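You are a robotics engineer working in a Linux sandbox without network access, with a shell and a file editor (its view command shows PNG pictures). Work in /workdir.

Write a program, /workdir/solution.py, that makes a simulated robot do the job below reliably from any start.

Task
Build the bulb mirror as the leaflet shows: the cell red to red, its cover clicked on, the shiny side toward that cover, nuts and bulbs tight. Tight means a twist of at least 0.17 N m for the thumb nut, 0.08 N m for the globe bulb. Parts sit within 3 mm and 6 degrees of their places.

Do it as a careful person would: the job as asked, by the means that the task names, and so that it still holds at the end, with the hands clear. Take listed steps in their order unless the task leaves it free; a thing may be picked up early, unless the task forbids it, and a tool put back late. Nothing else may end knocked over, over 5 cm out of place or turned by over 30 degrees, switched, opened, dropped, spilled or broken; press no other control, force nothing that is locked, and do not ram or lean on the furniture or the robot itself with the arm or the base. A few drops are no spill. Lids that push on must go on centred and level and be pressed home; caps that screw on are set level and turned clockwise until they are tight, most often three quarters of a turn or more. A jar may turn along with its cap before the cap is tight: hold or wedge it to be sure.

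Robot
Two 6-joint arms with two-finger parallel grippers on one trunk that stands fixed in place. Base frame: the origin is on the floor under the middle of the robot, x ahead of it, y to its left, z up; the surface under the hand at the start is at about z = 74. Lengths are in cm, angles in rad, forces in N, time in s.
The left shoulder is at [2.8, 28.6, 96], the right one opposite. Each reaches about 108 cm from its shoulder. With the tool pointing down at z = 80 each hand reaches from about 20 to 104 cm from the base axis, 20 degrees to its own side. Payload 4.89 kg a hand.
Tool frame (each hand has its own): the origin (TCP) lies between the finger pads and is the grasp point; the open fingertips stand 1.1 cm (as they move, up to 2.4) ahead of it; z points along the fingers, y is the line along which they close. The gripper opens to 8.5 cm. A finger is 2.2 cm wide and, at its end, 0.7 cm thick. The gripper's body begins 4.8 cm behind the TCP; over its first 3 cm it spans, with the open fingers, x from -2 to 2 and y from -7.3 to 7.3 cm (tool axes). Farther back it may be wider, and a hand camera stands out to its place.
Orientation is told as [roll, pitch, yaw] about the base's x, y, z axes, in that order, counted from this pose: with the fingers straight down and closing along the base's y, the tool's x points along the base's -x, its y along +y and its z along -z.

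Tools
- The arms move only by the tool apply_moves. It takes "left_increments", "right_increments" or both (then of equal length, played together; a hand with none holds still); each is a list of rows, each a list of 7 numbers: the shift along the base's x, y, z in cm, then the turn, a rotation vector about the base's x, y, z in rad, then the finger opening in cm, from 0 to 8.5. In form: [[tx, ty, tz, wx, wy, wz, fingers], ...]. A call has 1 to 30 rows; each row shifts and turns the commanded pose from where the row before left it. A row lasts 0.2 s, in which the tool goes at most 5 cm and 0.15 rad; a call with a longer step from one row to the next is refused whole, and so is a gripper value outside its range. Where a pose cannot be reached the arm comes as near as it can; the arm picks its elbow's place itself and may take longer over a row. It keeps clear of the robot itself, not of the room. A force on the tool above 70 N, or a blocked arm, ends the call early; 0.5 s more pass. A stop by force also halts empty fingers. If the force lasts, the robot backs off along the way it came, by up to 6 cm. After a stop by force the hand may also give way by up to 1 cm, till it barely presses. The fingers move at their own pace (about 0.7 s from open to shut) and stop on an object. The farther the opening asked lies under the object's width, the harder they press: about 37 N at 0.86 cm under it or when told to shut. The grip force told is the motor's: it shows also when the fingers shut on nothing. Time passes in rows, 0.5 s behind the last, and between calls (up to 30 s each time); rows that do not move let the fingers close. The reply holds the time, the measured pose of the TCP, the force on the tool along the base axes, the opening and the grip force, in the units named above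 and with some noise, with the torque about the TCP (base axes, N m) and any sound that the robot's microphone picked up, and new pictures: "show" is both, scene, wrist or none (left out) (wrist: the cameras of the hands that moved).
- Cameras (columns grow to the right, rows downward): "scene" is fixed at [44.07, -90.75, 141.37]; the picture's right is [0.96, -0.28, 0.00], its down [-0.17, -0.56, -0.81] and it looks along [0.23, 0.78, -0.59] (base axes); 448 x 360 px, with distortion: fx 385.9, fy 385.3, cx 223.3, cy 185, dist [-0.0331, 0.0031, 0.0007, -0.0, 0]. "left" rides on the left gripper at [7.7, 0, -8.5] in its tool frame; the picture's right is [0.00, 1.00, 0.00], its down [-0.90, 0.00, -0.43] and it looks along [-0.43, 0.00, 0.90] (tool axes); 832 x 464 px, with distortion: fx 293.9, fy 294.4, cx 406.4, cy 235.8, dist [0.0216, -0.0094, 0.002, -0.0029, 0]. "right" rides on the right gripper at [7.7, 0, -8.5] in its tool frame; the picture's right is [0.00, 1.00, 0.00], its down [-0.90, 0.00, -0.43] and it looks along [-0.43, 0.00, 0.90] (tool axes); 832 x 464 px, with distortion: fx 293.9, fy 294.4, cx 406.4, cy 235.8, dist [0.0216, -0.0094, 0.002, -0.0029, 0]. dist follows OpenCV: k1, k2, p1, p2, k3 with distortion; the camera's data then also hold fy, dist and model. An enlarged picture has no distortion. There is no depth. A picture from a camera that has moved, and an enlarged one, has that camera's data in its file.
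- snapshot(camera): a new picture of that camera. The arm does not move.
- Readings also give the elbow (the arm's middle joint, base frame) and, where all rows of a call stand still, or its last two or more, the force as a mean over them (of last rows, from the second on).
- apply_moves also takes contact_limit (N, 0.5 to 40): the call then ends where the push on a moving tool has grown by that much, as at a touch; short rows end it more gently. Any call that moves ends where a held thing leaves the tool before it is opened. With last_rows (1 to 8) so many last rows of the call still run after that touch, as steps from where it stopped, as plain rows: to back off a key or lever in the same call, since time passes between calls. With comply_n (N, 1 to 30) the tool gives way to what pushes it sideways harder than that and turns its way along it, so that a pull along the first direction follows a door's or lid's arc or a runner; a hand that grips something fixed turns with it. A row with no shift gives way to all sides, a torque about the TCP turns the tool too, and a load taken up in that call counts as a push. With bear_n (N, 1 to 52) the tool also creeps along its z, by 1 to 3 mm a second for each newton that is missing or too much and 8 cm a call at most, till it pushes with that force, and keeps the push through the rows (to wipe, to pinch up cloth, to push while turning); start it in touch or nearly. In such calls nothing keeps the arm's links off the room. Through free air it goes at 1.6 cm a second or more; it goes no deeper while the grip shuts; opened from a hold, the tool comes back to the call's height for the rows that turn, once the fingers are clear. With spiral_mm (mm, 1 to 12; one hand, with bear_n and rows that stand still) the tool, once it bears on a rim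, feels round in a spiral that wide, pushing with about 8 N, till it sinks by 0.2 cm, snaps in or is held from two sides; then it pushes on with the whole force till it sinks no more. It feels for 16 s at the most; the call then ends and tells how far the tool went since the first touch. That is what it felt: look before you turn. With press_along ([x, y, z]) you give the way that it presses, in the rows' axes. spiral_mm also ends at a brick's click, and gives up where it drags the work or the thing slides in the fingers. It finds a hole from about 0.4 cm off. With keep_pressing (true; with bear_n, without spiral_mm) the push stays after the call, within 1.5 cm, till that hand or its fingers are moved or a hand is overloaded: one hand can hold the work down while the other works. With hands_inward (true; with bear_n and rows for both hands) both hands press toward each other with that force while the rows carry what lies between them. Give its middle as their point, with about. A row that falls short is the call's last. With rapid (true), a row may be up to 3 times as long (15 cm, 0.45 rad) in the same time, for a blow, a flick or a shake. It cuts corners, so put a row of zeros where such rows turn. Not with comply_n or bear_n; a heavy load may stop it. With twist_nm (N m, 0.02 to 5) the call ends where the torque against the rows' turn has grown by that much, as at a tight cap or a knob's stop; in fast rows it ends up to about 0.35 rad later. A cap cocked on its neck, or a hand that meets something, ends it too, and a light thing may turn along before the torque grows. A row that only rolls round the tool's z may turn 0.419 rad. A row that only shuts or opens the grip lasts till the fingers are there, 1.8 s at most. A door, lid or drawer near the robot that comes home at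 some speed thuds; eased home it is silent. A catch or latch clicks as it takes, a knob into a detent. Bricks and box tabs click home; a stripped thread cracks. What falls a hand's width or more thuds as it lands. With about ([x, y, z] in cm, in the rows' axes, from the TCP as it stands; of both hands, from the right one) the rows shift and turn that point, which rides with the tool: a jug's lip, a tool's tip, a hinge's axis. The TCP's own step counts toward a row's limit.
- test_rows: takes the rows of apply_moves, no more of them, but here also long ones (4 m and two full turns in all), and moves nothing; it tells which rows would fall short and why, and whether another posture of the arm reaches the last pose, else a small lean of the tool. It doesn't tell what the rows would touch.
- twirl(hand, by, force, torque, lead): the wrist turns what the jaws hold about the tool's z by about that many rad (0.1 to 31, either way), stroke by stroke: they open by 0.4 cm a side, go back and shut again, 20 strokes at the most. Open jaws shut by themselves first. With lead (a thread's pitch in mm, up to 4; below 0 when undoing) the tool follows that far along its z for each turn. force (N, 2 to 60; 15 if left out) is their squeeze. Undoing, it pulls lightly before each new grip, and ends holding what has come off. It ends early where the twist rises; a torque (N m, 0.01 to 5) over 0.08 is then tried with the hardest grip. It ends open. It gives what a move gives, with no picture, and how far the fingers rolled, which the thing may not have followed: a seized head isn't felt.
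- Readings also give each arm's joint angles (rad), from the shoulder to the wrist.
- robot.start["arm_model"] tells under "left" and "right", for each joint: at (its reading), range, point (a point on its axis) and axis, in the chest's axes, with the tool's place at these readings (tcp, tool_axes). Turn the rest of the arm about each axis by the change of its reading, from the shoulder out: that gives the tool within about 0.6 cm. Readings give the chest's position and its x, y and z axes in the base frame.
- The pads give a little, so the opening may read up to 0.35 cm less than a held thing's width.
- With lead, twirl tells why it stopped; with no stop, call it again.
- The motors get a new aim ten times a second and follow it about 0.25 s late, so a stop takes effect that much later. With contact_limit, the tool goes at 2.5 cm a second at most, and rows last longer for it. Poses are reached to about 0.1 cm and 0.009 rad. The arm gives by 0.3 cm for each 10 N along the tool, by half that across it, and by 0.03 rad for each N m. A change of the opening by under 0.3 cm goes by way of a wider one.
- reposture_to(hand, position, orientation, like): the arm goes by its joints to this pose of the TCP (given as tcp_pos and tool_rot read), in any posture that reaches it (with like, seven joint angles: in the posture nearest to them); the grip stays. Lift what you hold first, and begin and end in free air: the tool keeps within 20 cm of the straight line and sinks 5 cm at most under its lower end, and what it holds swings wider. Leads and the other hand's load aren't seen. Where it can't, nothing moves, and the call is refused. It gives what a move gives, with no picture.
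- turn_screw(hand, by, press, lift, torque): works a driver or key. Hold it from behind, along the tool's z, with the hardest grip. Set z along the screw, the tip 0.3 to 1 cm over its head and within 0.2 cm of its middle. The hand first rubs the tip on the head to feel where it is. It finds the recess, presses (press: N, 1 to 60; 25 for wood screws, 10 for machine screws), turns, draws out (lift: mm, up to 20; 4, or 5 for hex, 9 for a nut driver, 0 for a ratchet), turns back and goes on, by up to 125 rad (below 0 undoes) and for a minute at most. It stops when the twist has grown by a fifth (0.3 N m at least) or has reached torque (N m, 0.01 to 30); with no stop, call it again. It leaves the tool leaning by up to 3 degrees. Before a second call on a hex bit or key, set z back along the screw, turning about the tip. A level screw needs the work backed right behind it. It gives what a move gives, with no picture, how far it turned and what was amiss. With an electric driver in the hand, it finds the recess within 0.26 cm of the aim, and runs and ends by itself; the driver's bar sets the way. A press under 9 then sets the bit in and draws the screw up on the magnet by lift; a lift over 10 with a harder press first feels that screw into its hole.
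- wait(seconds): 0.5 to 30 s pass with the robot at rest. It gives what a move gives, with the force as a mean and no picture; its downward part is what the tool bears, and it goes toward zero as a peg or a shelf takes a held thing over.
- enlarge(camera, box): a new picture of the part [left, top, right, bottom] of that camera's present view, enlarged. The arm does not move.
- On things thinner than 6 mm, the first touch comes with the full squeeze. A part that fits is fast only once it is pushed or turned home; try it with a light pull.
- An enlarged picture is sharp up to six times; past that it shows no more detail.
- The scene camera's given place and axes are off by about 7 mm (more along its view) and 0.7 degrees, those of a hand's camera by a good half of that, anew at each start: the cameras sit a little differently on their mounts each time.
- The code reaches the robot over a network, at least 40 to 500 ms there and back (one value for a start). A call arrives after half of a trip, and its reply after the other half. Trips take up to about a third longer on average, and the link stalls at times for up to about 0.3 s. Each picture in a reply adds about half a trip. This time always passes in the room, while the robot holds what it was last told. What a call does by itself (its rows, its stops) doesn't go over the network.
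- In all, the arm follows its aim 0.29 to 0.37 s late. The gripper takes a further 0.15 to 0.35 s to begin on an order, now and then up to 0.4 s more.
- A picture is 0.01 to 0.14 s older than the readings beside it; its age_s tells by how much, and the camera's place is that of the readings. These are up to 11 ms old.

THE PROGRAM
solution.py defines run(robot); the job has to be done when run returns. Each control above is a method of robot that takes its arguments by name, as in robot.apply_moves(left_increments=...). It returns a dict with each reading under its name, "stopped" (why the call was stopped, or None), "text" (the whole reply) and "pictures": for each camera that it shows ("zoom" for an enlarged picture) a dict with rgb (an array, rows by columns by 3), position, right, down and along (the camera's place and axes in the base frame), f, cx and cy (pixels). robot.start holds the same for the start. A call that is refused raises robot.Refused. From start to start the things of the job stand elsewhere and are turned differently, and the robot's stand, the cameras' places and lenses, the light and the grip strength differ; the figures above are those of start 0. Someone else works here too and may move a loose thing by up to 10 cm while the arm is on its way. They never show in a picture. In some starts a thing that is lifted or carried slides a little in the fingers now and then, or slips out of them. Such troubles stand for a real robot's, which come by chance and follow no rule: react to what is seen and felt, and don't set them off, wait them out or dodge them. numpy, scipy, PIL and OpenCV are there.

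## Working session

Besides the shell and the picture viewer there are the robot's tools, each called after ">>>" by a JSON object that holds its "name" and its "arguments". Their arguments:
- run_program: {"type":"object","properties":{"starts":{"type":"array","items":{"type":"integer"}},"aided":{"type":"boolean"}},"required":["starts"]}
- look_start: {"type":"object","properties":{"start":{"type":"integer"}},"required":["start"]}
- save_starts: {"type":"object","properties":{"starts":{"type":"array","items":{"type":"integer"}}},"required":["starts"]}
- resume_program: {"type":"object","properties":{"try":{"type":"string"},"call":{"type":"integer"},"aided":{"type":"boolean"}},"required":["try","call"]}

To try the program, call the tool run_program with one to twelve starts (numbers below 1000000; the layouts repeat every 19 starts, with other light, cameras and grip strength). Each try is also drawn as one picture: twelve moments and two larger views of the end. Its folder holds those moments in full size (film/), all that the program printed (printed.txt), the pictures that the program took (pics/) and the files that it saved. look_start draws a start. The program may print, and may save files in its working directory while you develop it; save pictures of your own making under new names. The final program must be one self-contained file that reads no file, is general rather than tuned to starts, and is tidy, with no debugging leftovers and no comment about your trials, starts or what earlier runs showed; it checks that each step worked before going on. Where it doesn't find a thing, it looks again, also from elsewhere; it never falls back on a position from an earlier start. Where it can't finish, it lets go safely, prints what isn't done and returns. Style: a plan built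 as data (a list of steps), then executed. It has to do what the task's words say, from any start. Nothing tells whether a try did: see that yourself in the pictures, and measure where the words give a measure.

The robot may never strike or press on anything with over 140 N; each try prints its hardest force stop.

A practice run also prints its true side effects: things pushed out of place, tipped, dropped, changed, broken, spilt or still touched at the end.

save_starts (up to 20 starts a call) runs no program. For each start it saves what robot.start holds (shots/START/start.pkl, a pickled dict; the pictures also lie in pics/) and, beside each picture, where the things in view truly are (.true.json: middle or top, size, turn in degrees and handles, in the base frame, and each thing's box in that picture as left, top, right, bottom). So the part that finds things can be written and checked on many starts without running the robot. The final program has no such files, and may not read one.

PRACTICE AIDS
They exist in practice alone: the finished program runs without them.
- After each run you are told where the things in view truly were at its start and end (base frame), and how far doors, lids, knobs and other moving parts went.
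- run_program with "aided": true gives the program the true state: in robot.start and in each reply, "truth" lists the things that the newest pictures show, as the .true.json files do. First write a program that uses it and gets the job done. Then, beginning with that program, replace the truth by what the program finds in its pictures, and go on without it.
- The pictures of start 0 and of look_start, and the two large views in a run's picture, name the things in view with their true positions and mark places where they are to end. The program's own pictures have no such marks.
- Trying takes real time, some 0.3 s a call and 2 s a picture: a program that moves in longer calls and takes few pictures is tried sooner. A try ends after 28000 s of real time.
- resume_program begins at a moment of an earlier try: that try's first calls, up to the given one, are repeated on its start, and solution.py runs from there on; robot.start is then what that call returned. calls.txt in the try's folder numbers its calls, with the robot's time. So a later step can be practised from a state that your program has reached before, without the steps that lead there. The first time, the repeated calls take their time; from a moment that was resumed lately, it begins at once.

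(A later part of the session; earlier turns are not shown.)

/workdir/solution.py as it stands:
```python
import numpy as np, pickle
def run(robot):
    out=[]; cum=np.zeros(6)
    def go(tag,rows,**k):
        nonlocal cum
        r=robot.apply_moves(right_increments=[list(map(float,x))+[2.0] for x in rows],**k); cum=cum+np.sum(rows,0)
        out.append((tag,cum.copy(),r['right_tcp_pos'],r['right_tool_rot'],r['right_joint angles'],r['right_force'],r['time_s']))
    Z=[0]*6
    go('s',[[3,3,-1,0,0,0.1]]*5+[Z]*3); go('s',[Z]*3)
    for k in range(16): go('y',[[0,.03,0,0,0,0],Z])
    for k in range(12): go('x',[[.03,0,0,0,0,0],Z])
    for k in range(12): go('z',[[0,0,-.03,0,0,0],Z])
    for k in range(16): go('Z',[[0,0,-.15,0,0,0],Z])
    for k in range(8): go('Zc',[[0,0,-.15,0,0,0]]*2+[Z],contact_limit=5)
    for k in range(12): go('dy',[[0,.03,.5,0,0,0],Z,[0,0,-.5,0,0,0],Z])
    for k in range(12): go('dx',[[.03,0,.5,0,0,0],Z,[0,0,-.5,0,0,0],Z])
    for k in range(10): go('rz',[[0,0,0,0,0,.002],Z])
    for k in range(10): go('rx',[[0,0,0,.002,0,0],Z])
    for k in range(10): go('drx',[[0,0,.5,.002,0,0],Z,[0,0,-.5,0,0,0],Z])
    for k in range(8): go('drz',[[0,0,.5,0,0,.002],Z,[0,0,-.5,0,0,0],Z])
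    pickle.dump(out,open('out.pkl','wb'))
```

```bash
cd /workdir; ls; wc -l src/*.py dev/*.py; cat dev/hook.py; cat dev/build.py
```

```text
dev
pics
runs
shots
solution.py
src
start0
tmp
    15 src/_head.py
    86 src/a_geometry.py
   318 src/b_models.py
   130 src/c_kit.py
   381 src/d_vision.py
   133 src/e_scene.py
   235 src/f_arms.py
   137 src/g_planning.py
   618 src/h_builder.py
     8 dev/build.py
    35 dev/colours.py
    98 dev/dbg.py
   476 dev/e1.py
     6 dev/ed.py
    94 dev/fake.py
    18 dev/hook.py
    23 dev/lib.py
    24 dev/m_foot.py
    10 dev/m_foot2.py
    18 dev/m_foot3.py
    46 dev/m_parts.py
     7 dev/m_t.py
   124 dev/meas.py
    10 dev/mont.py
    30 dev/ortho.py
  1991 dev/prog.py
    24 dev/t1.py
    11 dev/t_cls.py
     9 dev/t_leaf.py
    17 dev/t_post.py
    20 dev/t_scene.py
    18 dev/t_search.py
    10 dev/tab.py
    26 dev/und.py
    61 dev/xp.py
  5267 total
def _tighten(s, hand, step, height):
    s.regrip(hand, step, height, step.kind.squeeze, -1.5)
    limit = 0.4 if step.kind is NUT else 0.2
    for k in range(70):
        hand.play([hand.aim @ frame(axes=rot(0.04 * EZ))])
        m = [hand.read('moment')[2]]
        for _ in range(2 * int(m[0] > 0.04)):
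            s.link.call('wait', seconds=0.5); m.append(hand.read('moment')[2])
        _log(f'  TIGHT {step.kind.name} {0.04 * (k + 1):.2f} {np.mean(m):.3f}', np.array(m))
        if np.mean(m) > limit or 'crack' in s.link.sounds: break
    s.follow_foot([hand.other.look(s.scene.foot.skin())])
Builder.tighten = _tighten
_pr = print
def print(*a):
    _pr(*a)
    if not str(a[0]).startswith('Done'):
        _D.bad = getattr(_D, 'bad', 0) + 1
        if _D.bad > 9: raise RuntimeError('too many troubles')
import glob,sys
def source(upto='z'): return ''.join(open(f).read() for f in sorted(glob.glob('/workdir/src/*.py')) if f.split('/')[-1][0]<=upto).rstrip()+'\n'
if __name__=='__main__':
    s=source()
    if len(sys.argv)>1:
        open('/workdir/dev/prog.py','w').write(s)
        s=s+'\n\n'+open(f'/workdir/dev/{sys.argv[1]}.py').read()
    open('/workdir/solution.py','w').write(s); compile(s,'solution.py','exec'); print(len(s.splitlines()),'lines')
```

```bash
cd /workdir; cat src/h_builder.py
```

```text
# ---------------------------------------------------------------- the work
HOVER = 17.2  # height over the table at which a part's underside clears the rods and sockets
SURVEY_HEIGHT = 112.0
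FOOT_SLID = np.array([0.3, 0.3, 0.02, 0.001, 0.001, 0.03])
IN_FINGERS = np.array([0.3, 0.04, 0.3, 0.004, 0.1, 0.004])
GLOBE_IN_FINGERS = np.array([0.3, 0.04, 0.3, 0.1, 0.1, 0.1])
SEATED = np.array([0.04, 0.04, 0.3, 0.01, 0.01, 0.02])
ON_THREAD = np.array([0.1, 0.1, 0.4, 0.05, 0.05, 0.05])
# Where to feel for the way in, in the foot's frame, after each look.
NUDGES = [np.vstack([NONE, radius * circle(4) @ rot(turn * EZ)]) for radius, turn in ((0.13, np.pi / 4), (0.16, 0), (0.26, np.pi / 4), (0.3, 0))]


class Builder:
    def __init__(self, robot):
        self.link, self.scene = Link(robot), Scene()
        self.hands = self.link.hands
        self.missing = {}  # how many parts of each kind are still to go in
        self.fallen = set()  # the kinds of which a part has slipped out of the fingers
        self.surveys = 0

    # ------------------------------------------------------------ getting about
    def obstacles(self, hand, with_other=True):
        solids = self.scene.obstacles([hand.load])
        return solids + Solids(hand.other.bulk(), margin=1.5) if with_other else solids

    def way(self, hand, goal):
        """A route that passes over all loose things, since these may have been moved."""
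        points = np.vstack([hand_skin(8.5)[0]] + ([carry(hand.held, hand.load.kind.model.skin(1.0))] if hand.load else []))
        below = max(-(points @ pose[2, :3]).min() for pose in (hand.aim, goal))
        lowest = self.scene.skyline([hand.load]) + below + 2 if self.scene.built else SURVEY_HEIGHT
        return route(hand, goal, self.obstacles(hand), lowest)

    def travel(self, hand, goal, may_ask=True):
        """Takes a hand to a pose through free air. The other hand makes way if it must."""
        poses = self.way(hand, goal)
        if poses is None and may_ask and not hand.other.load:
            self.park(hand.other)
            poses = self.way(hand, goal)
        if poses is None:
            raise Trouble(f"there is no free way for the {hand.side} hand")
        stopped = hand.play(poses)
        self.check_load(hand)
        if stopped:
            raise Trouble(f"the {hand.side} arm was stopped on its way")
        hand.settle(goal)

    def park(self, hand):
        goal = frame((48, np.sign(hand.arm.points[0, 1]) * 42, SURVEY_HEIGHT - 4), DOWN)
        roll = np.clip(hand.arm.roll(hand.aim[None]), -2.5, 2.5)
        self.travel(hand, hand.arm.rolled(goal[None], roll)[0], may_ask=False)

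    def make_way(self, hand, poses):
        """Sends the other hand off if it is near any of these poses of a hand."""
        other = Solids(hand.other.bulk())
        if min(hand_room(other, poses, 8.5).min(), hand.arm_room(other, poses).min()) < 2.4:
            self.park(hand.other)

    def check_load(self, hand):
        if hand.load and not hand.pinches(hand.hold.width):
            part, hand.load = hand.load, None
            self.scene.loose.remove(part)
            self.fallen.add(part.kind)
            raise Trouble(f"the {part.kind.name} is not in the fingers any more")

    @property
    def holder(self):
        return next((hand for hand in self.hands if hand.load), None)

    def nearest_hand(self, thing):
        return min(self.hands, key=lambda hand: abs(thing.pose[1, 3] - hand.arm.points[0, 1]))

    # ------------------------------------------------------------ looking
    def vantage(self, hand, points, subjects, known=(), elevations=(20, 38, 55), sweep=()):
        """Takes a hand's camera to where it has the points in view and adds most to the known views of the subjects.

        These are (things, spread) pairs. It keeps clear of the other hand at the poses of its sweep; with none, that
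        hand can be sent off."""
        if hand.width < 8:
            hand.grip(8.5)
        robot, obstacles = hand.other.bulk(), self.scene.obstacles()
        for pose in sweep:
            obstacles += Solids(hand.other.bulk(pose), margin=2.0)
        for stretch, spare in ((1.0, ()), (1.35, (8, 65)), (0.75, (8, 65))):
            poses = np.vstack([viewpoints(points, elevations + spare, stretch), hand.aim[None]])
            poses = poses[np.minimum(hand_room(obstacles, poses, 8.5), hand.arm_room(obstacles, poses)) > 2.0]
            if not len(poses):
                continue
            views, rolls = [hand.view_from(pose, robot=robot) for pose in poses], hand.arm.roll(np.vstack([poses, hand.aim[None]]))
            framed = np.array([view.frames(view.project(points)).mean() > 0.6 for view in views], bool)
            merit = -0.02 * norm(poses[:, :3, 3] - hand.aim[:3, 3]) - 0.3 * np.abs(rolls[:-1] - rolls[-1])
            for things, spread in subjects:
                others = self.scene.solids(things)
                before = np.eye(6) + sum(knowledge(view, things, others, spread) for view in known)
                merit += [np.linalg.slogdet(before + knowledge(view, things, others, spread))[1] for view in views]
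            for pose in poses[framed][np.argsort(-merit[framed])[:6]]:
                if sum(gap(pose, hand.aim)) < 0.01:
                    return
                if not len(sweep) or self.way(hand, pose) is not None:
                    return self.travel(hand, pose)
        raise Trouble(f"the {hand.side} camera has no place to look from")

    def overview(self):
        """Pictures of the whole table from above, from other places each time."""
        left, right = self.hands
        shift, heading = ((0, 0), (5, 35), (-5, -35), (9, 70), (0, -70))[self.surveys % 5]
        self.surveys += 1
        views = []
        for hand, x, y in ((left, 46, 44), (right, 46, -10), (left, 72, 44), (right, 72, -10),
                           (right, 72, -44), (left, 72, 10), (right, 46, -44), (left, 46, 10)):
            if hand.load:
                continue
            if hand.width < 8:
                hand.grip(8.5)
            axes = (turned(EZ, heading * np.sign(y)) @ turned(EY, 5))[:3, :3] @ DOWN
            try:
                self.travel(hand, frame((x + shift, y, SURVEY_HEIGHT), axes))
                views.append(hand.glance())
            except Trouble as trouble:
                print(f"One view is left out: {trouble}.")
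        return views

    def first_look(self):
        """Finds the table, the furniture, the foot and the parts, and calibrates both cameras on the foot."""
        scene = self.scene = Scene()
        views = self.overview()
        for hand in self.hands:
            own = [view for view in views if view.camera is hand.camera]
            if not own:
                raise Trouble(f"there is no picture from the {hand.side} camera")
            hand.camera.correction = np.eye(4)
            hand.camera.balance(own)
        scene.find_table(views)
        atlas = scene.chart(views)
        scene.find_furniture(atlas)
        if not scene.find_foot(atlas):
            raise Trouble("the foot is not to be seen")
        calibrate(scene.foot, views, scene.solids(scene.built), (1, 0.7, 0.5, 0.3, 0.2))
        self.find_parts(scene.chart(views))
        close = [view for hand in self.hands for view in self.views_around_foot(hand)]
        others = scene.solids(scene.built)
        calibrate(scene.foot, close, others, (0.7, 0.5, 0.3, 0.2, 0.12, 0.08, 0.08))
        for view in close:
            matched, shown = edge_tally([scene.foot], [view], others)
            if matched < 0.55 * shown:
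                raise Trouble("the pictures of the foot do not agree with each other")
        for thing in scene.furniture + scene.loose:
            self.refine(thing, views, LOOSE * 0.5 if thing.kind.holds else ON_TABLE, 0.5)

    def views_around_foot(self, hand):
        """Close pictures of the foot, with the wrist rolled and leaning in ways that show how the camera sits."""
        points, views = self.scene.foot.skin(), []
        wanted = [(20, -2.3), (48, -1.0), (20, 0.0), (48, 1.0), (20, 2.3)]
        for elevation, roll in wanted[::1 if hand.arm.roll(hand.aim[None])[0] < 0 else -1]:
            poses, obstacles = viewpoints(points, [elevation, 0.75 * elevation]), self.scene.obstacles()
            free = np.minimum(hand_room(obstacles, poses, 8.5), hand.arm_room(obstacles, poses)) > 2.3
            misfit = np.abs(hand.arm.roll(poses) - roll) + 0.5 * (np.arange(len(poses)) >= len(poses) / 2) + 99 * ~free
            self.travel(hand, poses[misfit.argmin()])
            views += hand.look(points)
        return views

    def find_parts(self, atlas):
        """Finds anew all the parts that are neither built in nor in a hand."""
        scene = self.scene
        scene.loose = [hand.load for hand in self.hands if hand.load]
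        for anyhow, kind in product((False, True), (COVER, PANEL, POST, BAR, CELL, BULB, NUT)):
            count = self.missing.get(kind, 0) - sum(part.kind is kind for part in scene.loose)
            if count > 0:
                scene.find_parts(kind, atlas, count, anyhow)
        for view in atlas.views:
            view.forget()

    def survey(self):
        atlas = self.scene.chart(self.overview())
        self.scene.find_furniture(atlas)
        if not self.scene.find_foot(atlas):
            raise Trouble("the foot is not to be seen")
        self.find_parts(atlas)

    def follow_foot(self, views):
        """Measures the foot anew by all that is built on it, as it slides easily. Tells whether it is about where it was."""
        scene = self.scene
        result = fit(scene.built, views, scene.solids(scene.built), scene.foot.pose, FOOT_SLID, 0.3, 4)
        if result.edges < 0.6:
            return False
        level = result.change @ scene.foot.pose
        level = frame((*level[:2, 3], TABLE), rot(np.arctan2(level[1, 0], level[0, 0]) * EZ))
        change = level @ inverse(scene.foot.pose)
        for thing in scene.built:
            thing.pose = change @ thing.pose
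        return True

    def check_foot(self, views):
        """Follows the foot; if it has been moved, looks for it again, and gives up the present move."""
        if not self.follow_foot(views):
            for hand in self.hands:
                self.park(hand)
            self.survey()
            raise Trouble("the foot was not where it had been")

    def refine(self, thing, views, spread=LOOSE * 0.5, reach=0.25):
        result = fit([thing], views, self.scene.solids([thing]), frame(thing.middle), spread, reach, 2)
        if result.good:
            thing.pose = result.change @ thing.pose
        return result.good

    def inspect(self, part):
        """Takes a close look at a loose part, or two if it has fallen over. Tells whether it is still there."""
        hand, kind, others = self.nearest_hand(part), part.kind, self.scene.solids([part])
        fallen, views = bool(kind in (COVER, NUT, BULB) and (kind in self.fallen or part.pose[2, 2] < 0.9)), []
        for _ in range(1 + fallen):
            self.vantage(hand, part.skin(), [([part], LOOSE)], views or part.views[-1:], (38, 55))
            views += hand.look(part.skin())
        result, pose = best_reading(kind, part.pose, views, others, LOOSE * 0.5, 0.4, 4, fallen)
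        if not result.good:
            return False
        stayed = norm(Thing(kind, pose).middle - part.middle) < 0.5
        part.pose = pose
        self.refine(part, part.views * int(stayed) + views)
        part.views = views
        return True

    def choose_part(self, step):
        """The loose part for a step, closely seen where it lies now."""
        seat = self.seats(step)[0][:3, 3]
        for _ in range(5):
            parts = [part for part in self.scene.loose if part.kind is step.kind]
            if parts:
                part = min(parts, key=lambda part: (part.awkward, norm(part.pose[:3, 3] - seat)))
                if self.inspect(part):
                    return part
                print(f"The {step.kind.name} is not where it was.")
            self.survey()
        raise Trouble(f"no loose {step.kind.name} is to be seen")

    # ------------------------------------------------------------ picking
    def take_hold(self, part, grasp):
        """Closes a hand on a part, after a last look at it from just above."""
        hand, above = grasp.hand, backed_off(grasp.tool, [6.0])[0]
        self.make_way(hand, part.pose @ np.stack([above, grasp.tool]))
        hand.opening = grasp.opening
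        self.travel(hand, part.pose @ above)
        views, before, earlier, part.views = hand.look(part.skin()), part.pose, part.views, []
        seen = self.refine(part, earlier + views)
        matched, shown = edge_tally([part], views, self.scene.solids([part]))
        if not seen or offset(part.kind, part.pose, before)[0] > 0.5 or matched < 0.4 * shown:
            raise Trouble(f"the {part.kind.name} is not where it was")
        tool = part.pose @ grasp.tool
        hand.slide(backed_off(tool, [4.5])[0])
        if hand.slide(tool, 0.5, contact_limit=6) and gap(hand.pose, tool)[0] > 0.25:
            hand.slide(backed_off(hand.aim, [5.0])[0])
            raise Trouble(f"the fingers met something on the way to the {part.kind.name}")
        hand.grip(max(0, grasp.hold.width - part.kind.squeeze))
        if not hand.pinches(grasp.hold.width):
            hand.grip(grasp.opening)
            hand.slide(backed_off(hand.aim, [6.0])[0])
            raise Trouble(f"the fingers did not close on the {part.kind.name} as they should")
        hand.load, hand.hold, hand.held = part, grasp.hold, inverse(grasp.tool)

    def lift(self, hand):
        """Lifts a part straight up, out of what it lies in or sits on."""
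        part = hand.load
        others, skin = self.scene.solids([part]), part.skin()
        rise = next((rise for rise in np.arange(3, 18, 1.5) if others.distance(skin + rise * EZ).min() > 1.0), 18)
        stuck = hand.slide(shifted(hand.aim, 1.5 * EZ), 0.4, contact_limit=15)
        self.check_load(hand)
        if stuck:
            self.release(hand)
            raise Trouble(f"the {part.kind.name} is stuck")
        hand.slide(shifted(hand.aim, (rise - 1.5) * EZ), 1.5)
        self.check_load(hand)

    def release(self, hand):
        hand.let_go(hand.hold.width + 0.8)
        hand.slide(backed_off(hand.aim, [1.5])[0], 0.5)
        hand.slide(backed_off(hand.aim, [4.5])[0])

    def seats(self, step):
        """Where a part may be let go: in its seat, or at the start of its thread."""
        pose = shifted(self.scene.foot.pose @ step.seat, step.kind.thread.start * EZ if step.kind.thread else 0)
        return [pose @ turn for turn in step.kind.alike]

    def rise_over(self, step):
        return TABLE + HOVER - Thing(step.kind, self.seats(step)[0]).skin()[:, 2].min()

    def fetch(self, step, part):
        """Picks a part up in a way that suits its seat. Tells whether it could; if not, it moves it to a better place."""
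< truncated lines 287-328 >
            self.check_load(hand)
            pivot = frame(carry(part.pose, hand.hold.point), hand.pose[:3, :3])
            result = fit([part], views, scene.solids([part]), pivot, spread * (1 + attempt), 0.4, 6)
            if result.edges > 0.6:
                part.pose = result.change @ part.pose
                hand.held = inverse(hand.pose) @ part.pose
                if step:
                    self.check_foot(watcher.look(scene.around(step)) + hand.look(scene.around(step)))
                return
        raise Trouble(f"it is not clear how the {part.kind.name} sits in the fingers")

    def align(self, hand, target):
        """Brings a held part as exactly to a pose as the arm allows: turned once, then only shifted."""
        for attempt in range(3):
            turn = target[:3, :3] @ hand.load.pose[:3, :3].T
            turn = turn if attempt == 0 and norm(rotvec(turn)) > 0.006 else np.eye(3)
            place = target[:3, 3] - turn @ hand.pose[:3, :3] @ hand.held[:3, 3]
            if attempt and norm(place[:2] - hand.aim[:2, 3]) < 0.05 and abs(place[2] - hand.aim[2, 3]) < 0.15:
                return
            hand.slide(frame(place, turn @ hand.aim[:3, :3]), 1.0)
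            self.check_load(hand)

    def lower(self, hand, depth, force, step=0.2):
        """Lowers a hand till it is stopped, by depth cm at most. Tells how far the part went."""
        before = hand.pose[2, 3]
        hand.slide(shifted(hand.aim, -depth * EZ), step, contact_limit=force)
        self.check_load(hand)
        return before - hand.pose[2, 3]

    def set_down(self, hand, targets=None):
        """Stands a held part on the table: at one of the targets, or else on any free spot."""
        part = hand.load
        for targets in [targets] if targets else [self.table_poses(part, rest) for rest in part.kind.rests]:
            choice = self.best_target(hand, targets, 3.0)
            if choice is not None:
                hover = shifted(targets[choice], 3.0 * EZ)
                self.travel(hand, hover @ inverse(hand.held))
                try:
                    self.measure_load(hand)
                    self.align(hand, hover)
                except Trouble:
                    if not hand.load:
                        raise
                self.lower(hand, 1.8, 4, 0.5)
                self.lower(hand, 2.5, 2.5, 0.12)
                return self.release(hand)
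        raise Trouble(f"the {part.kind.name} cannot be set down as it is held")

    def insert(self, hand, step):
        """Carries a part over its seat, measures it there, and lowers it in by feel."""
        part, kind, rise = hand.load, step.kind, self.rise_over(step)
        choice = self.best_target(hand, self.seats(step), rise)
        if choice is None:
            self.set_down(hand)
            raise Trouble(f"the {kind.name} could not go in as it was held")

        def above(height):
            return shifted(self.seats(step)[choice], height * EZ)

        self.make_way(hand, np.stack([above(0), above(rise)]) @ inverse(hand.held))
        self.travel(hand, above(rise + 0.8) @ inverse(hand.held))
        for nudges in NUDGES:
            for _ in range(3):
                self.measure_load(hand, step)
                distance, angle = gap(part.pose, above(rise + 0.8))
                if distance < 1.5 and angle < 0.1:
                    break
                self.travel(hand, above(rise + 0.8) @ inverse(hand.held))
            self.link.sounds = ""
            self.align(hand, above(rise + 0.4))
            if self.feel_in(hand, above(0), nudges @ self.scene.foot.pose[:3, :3].T) and self.press_home(hand, above(0)):
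                return self.release(hand)
            short = part.pose[2, 3] - above(0)[2, 3]
            print(f"The {kind.name} stopped {short:.1f} cm short of its seat.")
            hand.slide(shifted(hand.aim, (rise + 0.8 - short) * EZ), 0.8)
            self.check_load(hand)
        self.set_down(hand)
        raise Trouble(f"the {kind.name} does not go in")

    def feel_in(self, hand, seat, nudges):
        """Lowers a part to its mate and taps about there, till it sinks in. Tells whether it did."""
        part = hand.load
        mouth, depth = shifted(seat, part.kind.entry * EZ), min(0.6, part.kind.entry)
        free = part.pose[2, 3] - mouth[2, 3] - 0.8
        if free > 1 and self.lower(hand, free, 5, 0.5) < free - 0.5:
            return False
        for nudge in nudges:
            self.align(hand, shifted(mouth, nudge + 0.4 * EZ))
            self.lower(hand, 0.4 + depth, 5, 0.15)
            if part.pose[2, 3] < mouth[2, 3] - 0.55 * depth:
                return True
            hand.slide(shifted(hand.aim, 0.35 * EZ), 0.4)
        return False

    def press_home(self, hand, seat):
        """Lowers a part the rest of its way, and past its catch. Tells whether it got there."""
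        part = hand.load
        for force in (5, 8, 12, 12):
            left = part.pose[2, 3] - seat[2, 3]
            if left < 1.2 or self.lower(hand, left - 0.6, force, 0.5) > left - 0.9:
                self.lower(hand, part.pose[2, 3] - seat[2, 3] + 0.5, force, 0.12)
            left = part.pose[2, 3] - seat[2, 3]
            if part.kind.clicks:
                if left < 0.3 and (self.link.sounds or force > 10 and left < 0.15):
                    return True
            elif left < 0.2 or left < 0.35 and force > 5:
                return True
            sideways = hand.read("force") * [1, 1, 0]
            hand.slide(shifted(hand.aim, 0.2 * EZ + 0.1 * unit(sideways) * (norm(sideways) > 2)), 0.2)
        return False

    def push_down(self, step, part):
        """Takes hold of a part that is nearly in its seat, straightens it and presses it down."""
        seat = min(self.seats(step), key=lambda seat: gap(part.pose, seat)[1])
        grasp = plan_grasp(self.scene, self.hands, part, [seat], 0.5)
        if not grasp:
            raise Trouble(f"the fingers cannot get at the {part.kind.name}")
        self.take_hold(part, grasp)
        hand, height = grasp.hand, max(0, part.pose[2, 3] - seat[2, 3])
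        hand.slide(shifted(seat, height * EZ) @ grasp.tool, 0.2)
        self.lower(hand, height + 0.6, 5 if step.kind.thread else 12, 0.1)
        self.release(hand)
        return hand

    def misfit(self, step, part):
        """How far a part is from its seat, or from anywhere along its thread: in cm and rad."""
        seat, thread = self.scene.foot.pose @ step.seat, step.kind.thread
        height = np.clip(part.pose[2, 3] - seat[2, 3], 0, thread.start) if thread else 0
        return offset(step.kind, part.pose, shifted(seat, height * EZ))

    def measure_seated(self, hand, step, part):
        """Measures a part at its seat with both cameras. Tells whether it is to be seen there."""
        scene, views = self.scene, []
        points, spread = np.vstack([part.skin(), scene.around(step)]), ON_THREAD if step.kind.thread else SEATED
        seat = min(self.seats(step), key=lambda seat: gap(part.pose, seat)[1])
        on_foot = inverse(scene.foot.pose) @ frame((*seat[:2, 3], part.pose[2, 3]), seat[:3, :3])
        for watcher in (hand, hand.other, hand.other):
            part.pose = scene.foot.pose @ on_foot
            if views:
                self.vantage(watcher, points, [([part], spread), (scene.built, FOOT_SLID)], views, sweep=[watcher.other.aim])
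            views += watcher.look(points)
            if watcher is not hand and self.follow_foot(views):
                part.pose = scene.foot.pose @ on_foot
                result = fit([part], views, scene.solids([part]), frame(part.middle), spread, 0.3, 5)
                if result.good:
                    part.pose, part.views = result.change @ part.pose, views
                    return True
        return False

    def put_in(self, step):
        """Brings a part to its seat, or onto its thread, and sees that it is there. Returns the hand and the part."""
        kind, slack = step.kind, 1.7 if step.kind.thread else 1
        for _ in range(5):
            hand = self.holder
            part = hand.load if hand else self.choose_part(step)
            distance, angle = self.misfit(step, part)
            if not hand and distance < 1.0 and angle < 0.35:
                hand = self.push_down(step, part)
            elif hand or self.fetch(step, part):
                hand = self.holder
                self.insert(hand, step)
            else:
                continue
            if self.measure_seated(hand, step, part):
                distance, angle = self.misfit(step, part)
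                if distance < 0.2 * slack and angle < 0.08 * slack:
                    return hand, part
                print(f"The {kind.name} is {distance:.2f} cm and {np.degrees(angle):.0f} degrees off its seat.")
        raise Trouble(f"the {kind.name} does not stay in its seat")

    # ------------------------------------------------------------ screwing
    def screw_poses(self, hand, part, rolls):
        """The tool's poses, from straight above, on a part that stands on its thread."""
        hold = part.kind.holds[0]
        point = part.pose[:3, 3] + (hold.point[2] + tip_reach(hold.width) - hold.depths[0]) * EZ
        return hand.arm.rolled(np.stack([frame(point, DOWN)] * len(rolls)), np.array(rolls))

    def roll(self, hand, angle, rate, pitch=0.0, **options):
        """Rolls the wrist clockwise, following a thread. Tells how far it got and whether it was stopped."""
        before, count = hand.arm.roll(hand.pose[None])[0], int(abs(angle) / rate) + 1
        angles = np.r_[np.arange(1, count + 1) / count, 1][:, None] * angle * EZ
        stopped = hand.play(hand.aim @ frame(angles * pitch / (2 * np.pi), rot(angles)), **options)
        return hand.arm.roll(hand.pose[None])[0] - before, stopped

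    def regrip(self, hand, step, part, squeeze):
        """Opens the fingers, rolls back, looks where the foot is now, and closes them on the part again."""
        scene, width = self.scene, step.kind.holds[0].width
        hand.grip(width + 0.8)
        self.roll(hand, -ROLL_LIMIT - hand.arm.roll(hand.aim[None])[0], 0.41)
        self.check_foot(hand.look(scene.around(step)))
        part.pose = frame((*carry(scene.foot.pose, step.seat[:3, 3])[:2], part.pose[2, 3]))
        goal = self.screw_poses(hand, part, [-ROLL_LIMIT])[0]
        if hand.slide(goal, 0.5, contact_limit=5) and gap(hand.pose, goal)[0] > 0.3:
            raise Trouble(f"the fingers met something beside the {step.kind.name}")
        if gap(hand.aim, goal)[0] > 0.05:
            hand.slide(goal)
        hand.grip(max(0, width - squeeze))
        if abs(hand.width - width) > 0.6:
            raise Trouble(f"the fingers did not close on the {step.kind.name} as they should")

    def screw(self, hand, step, part):
        """Turns a part down its thread and tightens it, then sees that it is in its seat."""
        width, obstacles = step.kind.holds[0].width, self.scene.obstacles()
        rolls = np.linspace(-ROLL_LIMIT, ROLL_LIMIT, 12)
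        hand = max((hand, hand.other), key=lambda hand: min(1, hand.arm_room(obstacles, self.screw_poses(hand, part, rolls)).min()))
        spin = self.screw_poses(hand, part, rolls)
        self.make_way(hand, np.vstack([spin, shifted(spin, 5 * EZ)]))
        hand.opening = width + 0.8
        self.travel(hand, shifted(spin[0], 4 * EZ))
        try:
            self.run_down(hand, step, part)
            self.tighten(hand, step, part)
        finally:
            if hand.pose[2, 3] < spin[0, 2, 3] + 2:
                hand.grip(width + 0.8)
                hand.slide(backed_off(hand.aim, [5.0])[0], 1.0)
        if not self.measure_seated(hand, step, part):
            raise Trouble(f"the {step.kind.name} is not to be seen in its seat")
        distance, _ = offset(step.kind, part.pose, self.scene.foot.pose @ step.seat)
        if distance > 0.25:
            raise Trouble(f"the {step.kind.name} is {distance:.2f} cm off its seat")

    def run_down(self, hand, step, part):
        """Turns a part stroke by stroke, with a light grip, till its twist begins to rise."""
        thread, seat = step.kind.thread, TABLE + step.seat[2, 3]
        for _ in range(int(thread.start / thread.pitch) + 5):
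            self.regrip(hand, step, part, 0.3)
            near = part.pose[2, 3] < seat + thread.pitch + 0.1
            angle, stopped = self.roll(hand, 2 * ROLL_LIMIT, 0.2 if near else 0.41, thread.pitch, twist_nm=0.055)
            part.pose[2, 3] = max(seat, part.pose[2, 3] - angle * thread.pitch / (2 * np.pi))
            if stopped and (part.pose[2, 3] < seat + thread.pitch + 0.15 or angle < 1):
                return

    def tighten(self, hand, step, part):
        """Turns slowly, with a firm grip, till the twist is reached; and once more, with a new grip, to be sure of it."""
        for _ in range(5):
            self.regrip(hand, step, part, step.kind.squeeze)
            angle, stopped = self.roll(hand, 4.0, 0.06, twist_nm=step.kind.thread.torque)
            if stopped and angle < 0.5:
                return
        raise Trouble(f"the {step.kind.name} does not get tight")

    # ------------------------------------------------------------ the whole job
    def persist(self, name, action, tries=6):
        for _ in range(tries):
            try:
                return action()
            except Trouble as trouble:
                print(f"At {name}: {trouble}.")
        raise Trouble(f"{name} did not succeed")

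    def prepare(self, plan):
        for step in plan:
            self.missing[step.kind] = self.missing.get(step.kind, 0) + 1
        self.persist("the first look", self.first_look)

    def mount(self, step):
        hand, part = self.put_in(step)
        if step.kind.thread:
            self.screw(hand, step, part)
        part.pose, part.views = self.scene.foot.pose @ step.seat, []
        self.scene.loose.remove(part)
        self.scene.built.append(part)
        self.missing[step.kind] -= 1

    def perform(self, step):
        self.persist(step.name, lambda: self.mount(step))

    def withdraw(self):
        """Sets down what is still held, and takes both hands clear of the work."""
        for hand in sorted(self.hands, key=lambda hand: not hand.load):
            try:
                if hand.load:
                    self.persist("setting a part down", lambda: hand.load and self.set_down(hand), 2)
                self.persist("clearing a hand", lambda: self.park(hand), 2)
            except Trouble as trouble:
                print(f"The {hand.side} hand stays where it is: {trouble}.")


def run(robot):
    builder, pending = Builder(robot), list(PLAN)
    try:
        builder.prepare(PLAN)
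        for step in PLAN:
            builder.perform(step)
            pending.remove(step)
            print(f"Done: {step.name}.")
    except Trouble as trouble:
        print(f"Stopped: {trouble}. Not done: {'; '.join(step.name for step in pending)}.")
    builder.withdraw()
```

```bash
cd /workdir; sed -n 283,332p src/h_builder.py; cat src/_head.py src/a_geometry.py src/c_kit.py
```

```text
        return TABLE + HOVER - Thing(step.kind, self.seats(step)[0]).skin()[:, 2].min()

    def fetch(self, step, part):
        """Picks a part up in a way that suits its seat. Tells whether it could; if not, it moves it to a better place."""
        grasp = plan_grasp(self.scene, self.hands, part, self.seats(step), self.rise_over(step))
        if grasp:
            self.take_hold(part, grasp)
            self.lift(grasp.hand)
            return True
        print(f"The {step.kind.name} cannot go in as it lies; it is set down elsewhere first.")
        for rest in part.kind.rests:
            targets = self.table_poses(part, rest)
            grasp = plan_grasp(self.scene, self.hands, part, targets, 3.0)
            if grasp:
                self.take_hold(part, grasp)
                self.lift(grasp.hand)
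                self.set_down(grasp.hand, [grasp.target])
                return False
        part.awkward += 1
        raise Trouble(f"the fingers cannot get at the {part.kind.name}")

    # ------------------------------------------------------------ putting
    def table_poses(self, part, rest):
        spot = self.scene.free_spot(part)
        spins = part.kind.alike if abs(rest[2, 2]) < 0.99 or part.kind.alike is not ANY_SPIN else [UPRIGHT]
        return [frame(spot) @ turn @ lying(part.kind, rest, TABLE) @ spin for turn in ANY_SPIN for spin in spins]

    def best_target(self, hand, targets, rise):
        """Which of the targets suits the way in which the hand holds its part."""
        tools = np.array(targets) @ inverse(hand.held)
        room = placing_room(hand, self.obstacles(hand, False), tools, hand.hold.width, rise)
        turn = np.abs(hand.arm.roll(tools) - hand.arm.roll(hand.aim[None]))
        cost = np.where((room > -0.1) & (lean(tools) < 1.05), lean(tools) + 0.1 * turn + np.maximum(0, 1.5 - room), np.inf)
        return int(cost.argmin()) if np.isfinite(cost).any() else None

    def measure_load(self, hand, step=None):
        """Measures with both cameras how a part sits in the fingers, and where its seat is."""
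        part, watcher, scene = hand.load, hand.other, self.scene
        spread = GLOBE_IN_FINGERS if part.kind is BULB else IN_FINGERS
        subjects = [([part], LOOSE)] + [(scene.built, FOOT_SLID)] * bool(step)
        points = np.vstack([part.skin(), scene.around(step)]) if step else part.skin()
        views = hand.look(part.skin())
        for attempt in range(3):
            self.vantage(watcher, points, subjects, views, sweep=[hand.aim, shifted(hand.aim, -8 * EZ)])
            views += watcher.look(part.skin())
            hand.rest(1)
            self.check_load(hand)
            pivot = frame(carry(part.pose, hand.hold.point), hand.pose[:3, :3])
            result = fit([part], views, scene.solids([part]), pivot, spread * (1 + attempt), 0.4, 6)
            if result.edges > 0.6:
"""Builds the bulb mirror: cell, cover, posts, panel, light bar, nuts and bulbs onto its foot.

Every part is described by a small solid model. The hand cameras are calibrated on the foot, parts are
found by colour and measured by fitting the models' edges, and each part is measured once more in the
fingers, by both hands' cameras, before it is put in. Lengths are in cm, angles in rad.
"""
from dataclasses import dataclass, field
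from functools import lru_cache
from itertools import product

import cv2
import numpy as np
from scipy.ndimage import gaussian_filter1d
from scipy.spatial.transform import Rotation

# ---------------------------------------------------------------- geometry
EX, EY, EZ = np.eye(3)
TABLE = 74.0
DOWN = np.diag([-1.0, 1.0, -1.0])


def norm(vectors):
    return np.linalg.norm(vectors, axis=-1)


def unit(vectors):
    vectors = np.asarray(vectors, float)
    return vectors / (norm(vectors)[..., None] + 1e-12)


def rot(vector):
    return Rotation.from_rotvec(vector).as_matrix()


def rotvec(matrix):
    return Rotation.from_matrix(matrix[..., :3, :3]).as_rotvec()


def frame(place=(0, 0, 0), axes=np.eye(3)):
    """A pose as a 4 x 4 matrix, or a stack of them."""
    pose = np.zeros(np.broadcast_shapes(np.shape(place)[:-1], np.shape(axes)[:-2]) + (4, 4))
    pose[..., :3, :3], pose[..., :3, 3], pose[..., 3, 3] = axes, place, 1
    return pose


def turned(axis, degrees):
    return frame(axes=rot(np.radians(degrees) * axis))


def inverse(pose):
    return np.linalg.inv(pose)


def carry(pose, points):
    """Points given in a pose's frame (or in each of a stack of poses), in the outer frame."""
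    points = np.asarray(points, float)
    origin = pose[..., :3, 3]
    return points @ np.swapaxes(pose[..., :3, :3], -1, -2) + (origin if points.ndim == 1 else origin[..., None, :])


def shifted(pose, step):
    return frame(pose[..., :3, 3] + step, pose[..., :3, :3])


def twist(change):
    return frame(change[:3], rot(change[3:6]))


def wrap(angle):
    return (angle + np.pi) % (2 * np.pi) - np.pi


def angle_between(a, b):
    return np.arccos(np.clip((unit(a) * unit(b)).sum(-1), -1, 1))


def lean(tool):
    """How far a tool (or each of a stack) points away from straight down."""
    return angle_between(tool[..., :3, 2], -EZ)


def gap(a, b):
    """Distance and angle between two poses."""
    return norm(a[:3, 3] - b[:3, 3]), norm(rotvec(b @ inverse(a)))


def between(a, b, count):
    """Poses on the straight way from a to b, without a."""
    share = np.arange(1, count + 1)[:, None] / count
    return frame(a[:3, 3] + share * (b[:3, 3] - a[:3, 3]), rot(share * rotvec(b @ inverse(a))) @ a[:3, :3])


def circle(count):
    angles = (np.arange(count) + 0.5) * 2 * np.pi / count
    return np.stack([np.cos(angles), np.sin(angles), 0 * angles], 1)


def lattice(*axes):
    return np.array(list(product(*axes)), float)


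# ---------------------------------------------------------------- the kit
UPRIGHT = np.eye(4)
HALF_TURN = (UPRIGHT, turned(EZ, 180))
QUARTERS = tuple(turned(EZ, angle) for angle in (0, 90, 180, 270))
ANY_SPIN = tuple(turned(EZ, angle) for angle in range(0, 360, 15))


def about(point, turn):
    return frame(point) @ turn @ frame(-np.asarray(point, float))


@dataclass(frozen=True)
class Hold:
    """A way to pinch a part: where, across which of its axes, and how deep the tips may go past that point."""
    point: tuple
    across: int
    width: float
    depths: tuple
    cost: float = 0.0


@dataclass(frozen=True)
class Thread:
    """A thread: how far above its seat the part rests before it is turned, and the twist that makes it tight."""
    start: float
    pitch: float
    torque: float


@dataclass(frozen=True, eq=False)
class Kind:
    name: str
    model: Model
    rests: tuple = (UPRIGHT,)  # the ways in which it can lie, the usual ones first
    usual: int = 1
    alike: tuple = (UPRIGHT,)  # turns that leave it the same
    mistakable: tuple = (UPRIGHT,)  # turns that leave it looking nearly the same
    overturned: tuple = ()  # more such turns, which only a fall brings about
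    holds: tuple = ()
    squeeze: float = 9.0  # how far under its width the fingers are told to close
    entry: float = 0.0  # the height above its seat at which it first meets its mate
    clicks: bool = False  # whether a catch holds it there
    thread: Thread = None


FOOT = Kind("foot", foot_model(), mistakable=HALF_TURN)
LEAFLET = Kind("leaflet", leaflet_model(), rests=(turned(EX, -30),))
BULB_TRAY = Kind("bulb tray", tray_model("cups"))
FRAME_TRAY = Kind("frame tray", tray_model("clips"))
CELL = Kind("cell", cell_model(), rests=(turned(EY, 90), UPRIGHT, turned(EY, 180)), alike=ANY_SPIN,
            holds=(Hold((0, 0, 0), 1, 1.8, (0.55, 0.35)), Hold((0, 0, 0.9), 1, 1.8, (0.55,), 0.6),
                   Hold((0, 0, -0.9), 1, 1.8, (0.55,), 0.6)), entry=1.4, clicks=True)
COVER = Kind("cover", cover_model(), rests=(UPRIGHT, turned(EX, 90), turned(EY, 90)), alike=HALF_TURN,
             overturned=(about((0, 0, 1.25), turned(EX, 180)),),
             holds=(Hold((0, 0, 1.7), 1, 3.3, (0.8, 0.4)), Hold((2.4, 0, 1.7), 1, 3.3, (0.8,), 0.8),
                    Hold((0, 0, 1.3), 0, 8.0, (0.7, 0.3), 1.0)), entry=1.7, clicks=True)
POST = Kind("post", post_model(), rests=(UPRIGHT, turned(EX, 90), turned(EY, 90)),
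            alike=(UPRIGHT, about((0, 0, 5.5), turned(EX, 180))),
            mistakable=tuple(about((0.2, 0, 0), turn) for turn in ANY_SPIN[::3]),
            holds=(Hold((0.1, 0, 9.0), 1, 2.0, (1.2, 0.6)), Hold((0.2, 0, 9.0), 0, 2.4, (1.2, 0.6), 0.5)),
            entry=14.1)
PANEL = Kind("panel", panel_model(), rests=(turned(EX, 90), turned(EX, -90)), usual=0,
             alike=(UPRIGHT, about((0, 0, 5.425), turned(EY, 180))), mistakable=HALF_TURN,
             holds=(Hold((0, 0, 9.0), 1, 0.5, (1.3, 0.5)), Hold((4, 0, 9.0), 1, 0.5, (1.3,), 0.8),
                    Hold((-4, 0, 9.0), 1, 0.5, (1.3,), 0.8)), entry=11.0)
BAR = Kind("light bar", bar_model(), rests=(UPRIGHT, turned(EX, 90), turned(EX, 180)), alike=HALF_TURN,
           holds=(Hold((0, 0, 0.9), 1, 3.0, (0.55, 0.2, -0.1)), Hold((2.6, 0, 0.9), 1, 3.0, (0.55, 0.2), 0.5),
                  Hold((5.2, 0, 0.9), 1, 3.0, (0.55,), 1.2)), entry=3.1)
NUT = Kind("nut", nut_model(), rests=(UPRIGHT, turned(EX, 90)), alike=ANY_SPIN,
           overturned=(about((0, 0, 0.7), turned(EX, 180)),),
           holds=(Hold((0, 0, 0.8), 1, 2.45, (0.45, 0.25)),), entry=0.7, thread=Thread(0.63, 0.1, 0.28))
BULB = Kind("bulb", bulb_model(), rests=(UPRIGHT, turned(EY, 75)), usual=2, alike=ANY_SPIN,
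            holds=(Hold(tuple(GLOBE), 1, 2.8, (1.0, 0.6)),), squeeze=0.5, entry=0.42, thread=Thread(0.83, 0.25, 0.13))

PANEL_CLIPS = frame((0, 9.2, 0.5))


@dataclass(frozen=True, eq=False)
class Step:
    """One part, and its seat in the foot's frame: x toward the red plate, y from the cell toward the rods."""
    name: str
    kind: Kind
    seat: np.ndarray


PLAN = [
    Step("the cell, red end to the red plate", CELL, frame((0, -2.4, 3.27)) @ turned(EY, 90)),
    Step("the cover", COVER, frame((0, -2.4, 2.24))),
    Step("the first post, groove inward", POST, frame((10, 2, 2.2)) @ turned(EZ, 180)),
    Step("the second post, groove inward", POST, frame((-10, 2, 2.2))),
    Step("the panel, shiny side to the cover", PANEL, frame((0, 2, 2.2))),
    Step("the light bar", BAR, frame((0, 2, 13.2))),
    Step("the first nut", NUT, frame((10, 2, 14.97))),
    Step("the second nut", NUT, frame((-10, 2, 14.97))),
    Step("the middle bulb", BULB, frame((0, 2, 15.15))),
    Step("the second bulb", BULB, frame((5.2, 2, 15.15))),
    Step("the third bulb", BULB, frame((-5.2, 2, 15.15))),
]


@dataclass(eq=False)
class Thing:
    kind: Kind
    pose: np.ndarray
    views: list = field(default_factory=list)  # pictures that show it where it is now
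    awkward: int = 0  # how often the fingers found no way to it

    @property
    def middle(self):
        return carry(self.pose, self.kind.model.spots[:, :3].mean(0))

    def skin(self, spacing=0.7):
        return carry(self.pose, self.kind.model.skin(spacing))


def solids_of(things):
    return Solids((thing.kind.model, thing.pose) for thing in things)


def moved(things, change):
    return [Thing(thing.kind, change @ thing.pose) for thing in things]


def offset(kind, pose, place):
    """How far a part is from a place, in cm and rad, whichever way round it may equally sit."""
    if kind.alike is ANY_SPIN:
        return norm(pose[:3, 3] - place[:3, 3]), angle_between(pose[:3, 2], place[:3, 2])
    return min((gap(pose @ turn, place) for turn in kind.alike), key=lambda found: found[1])
```

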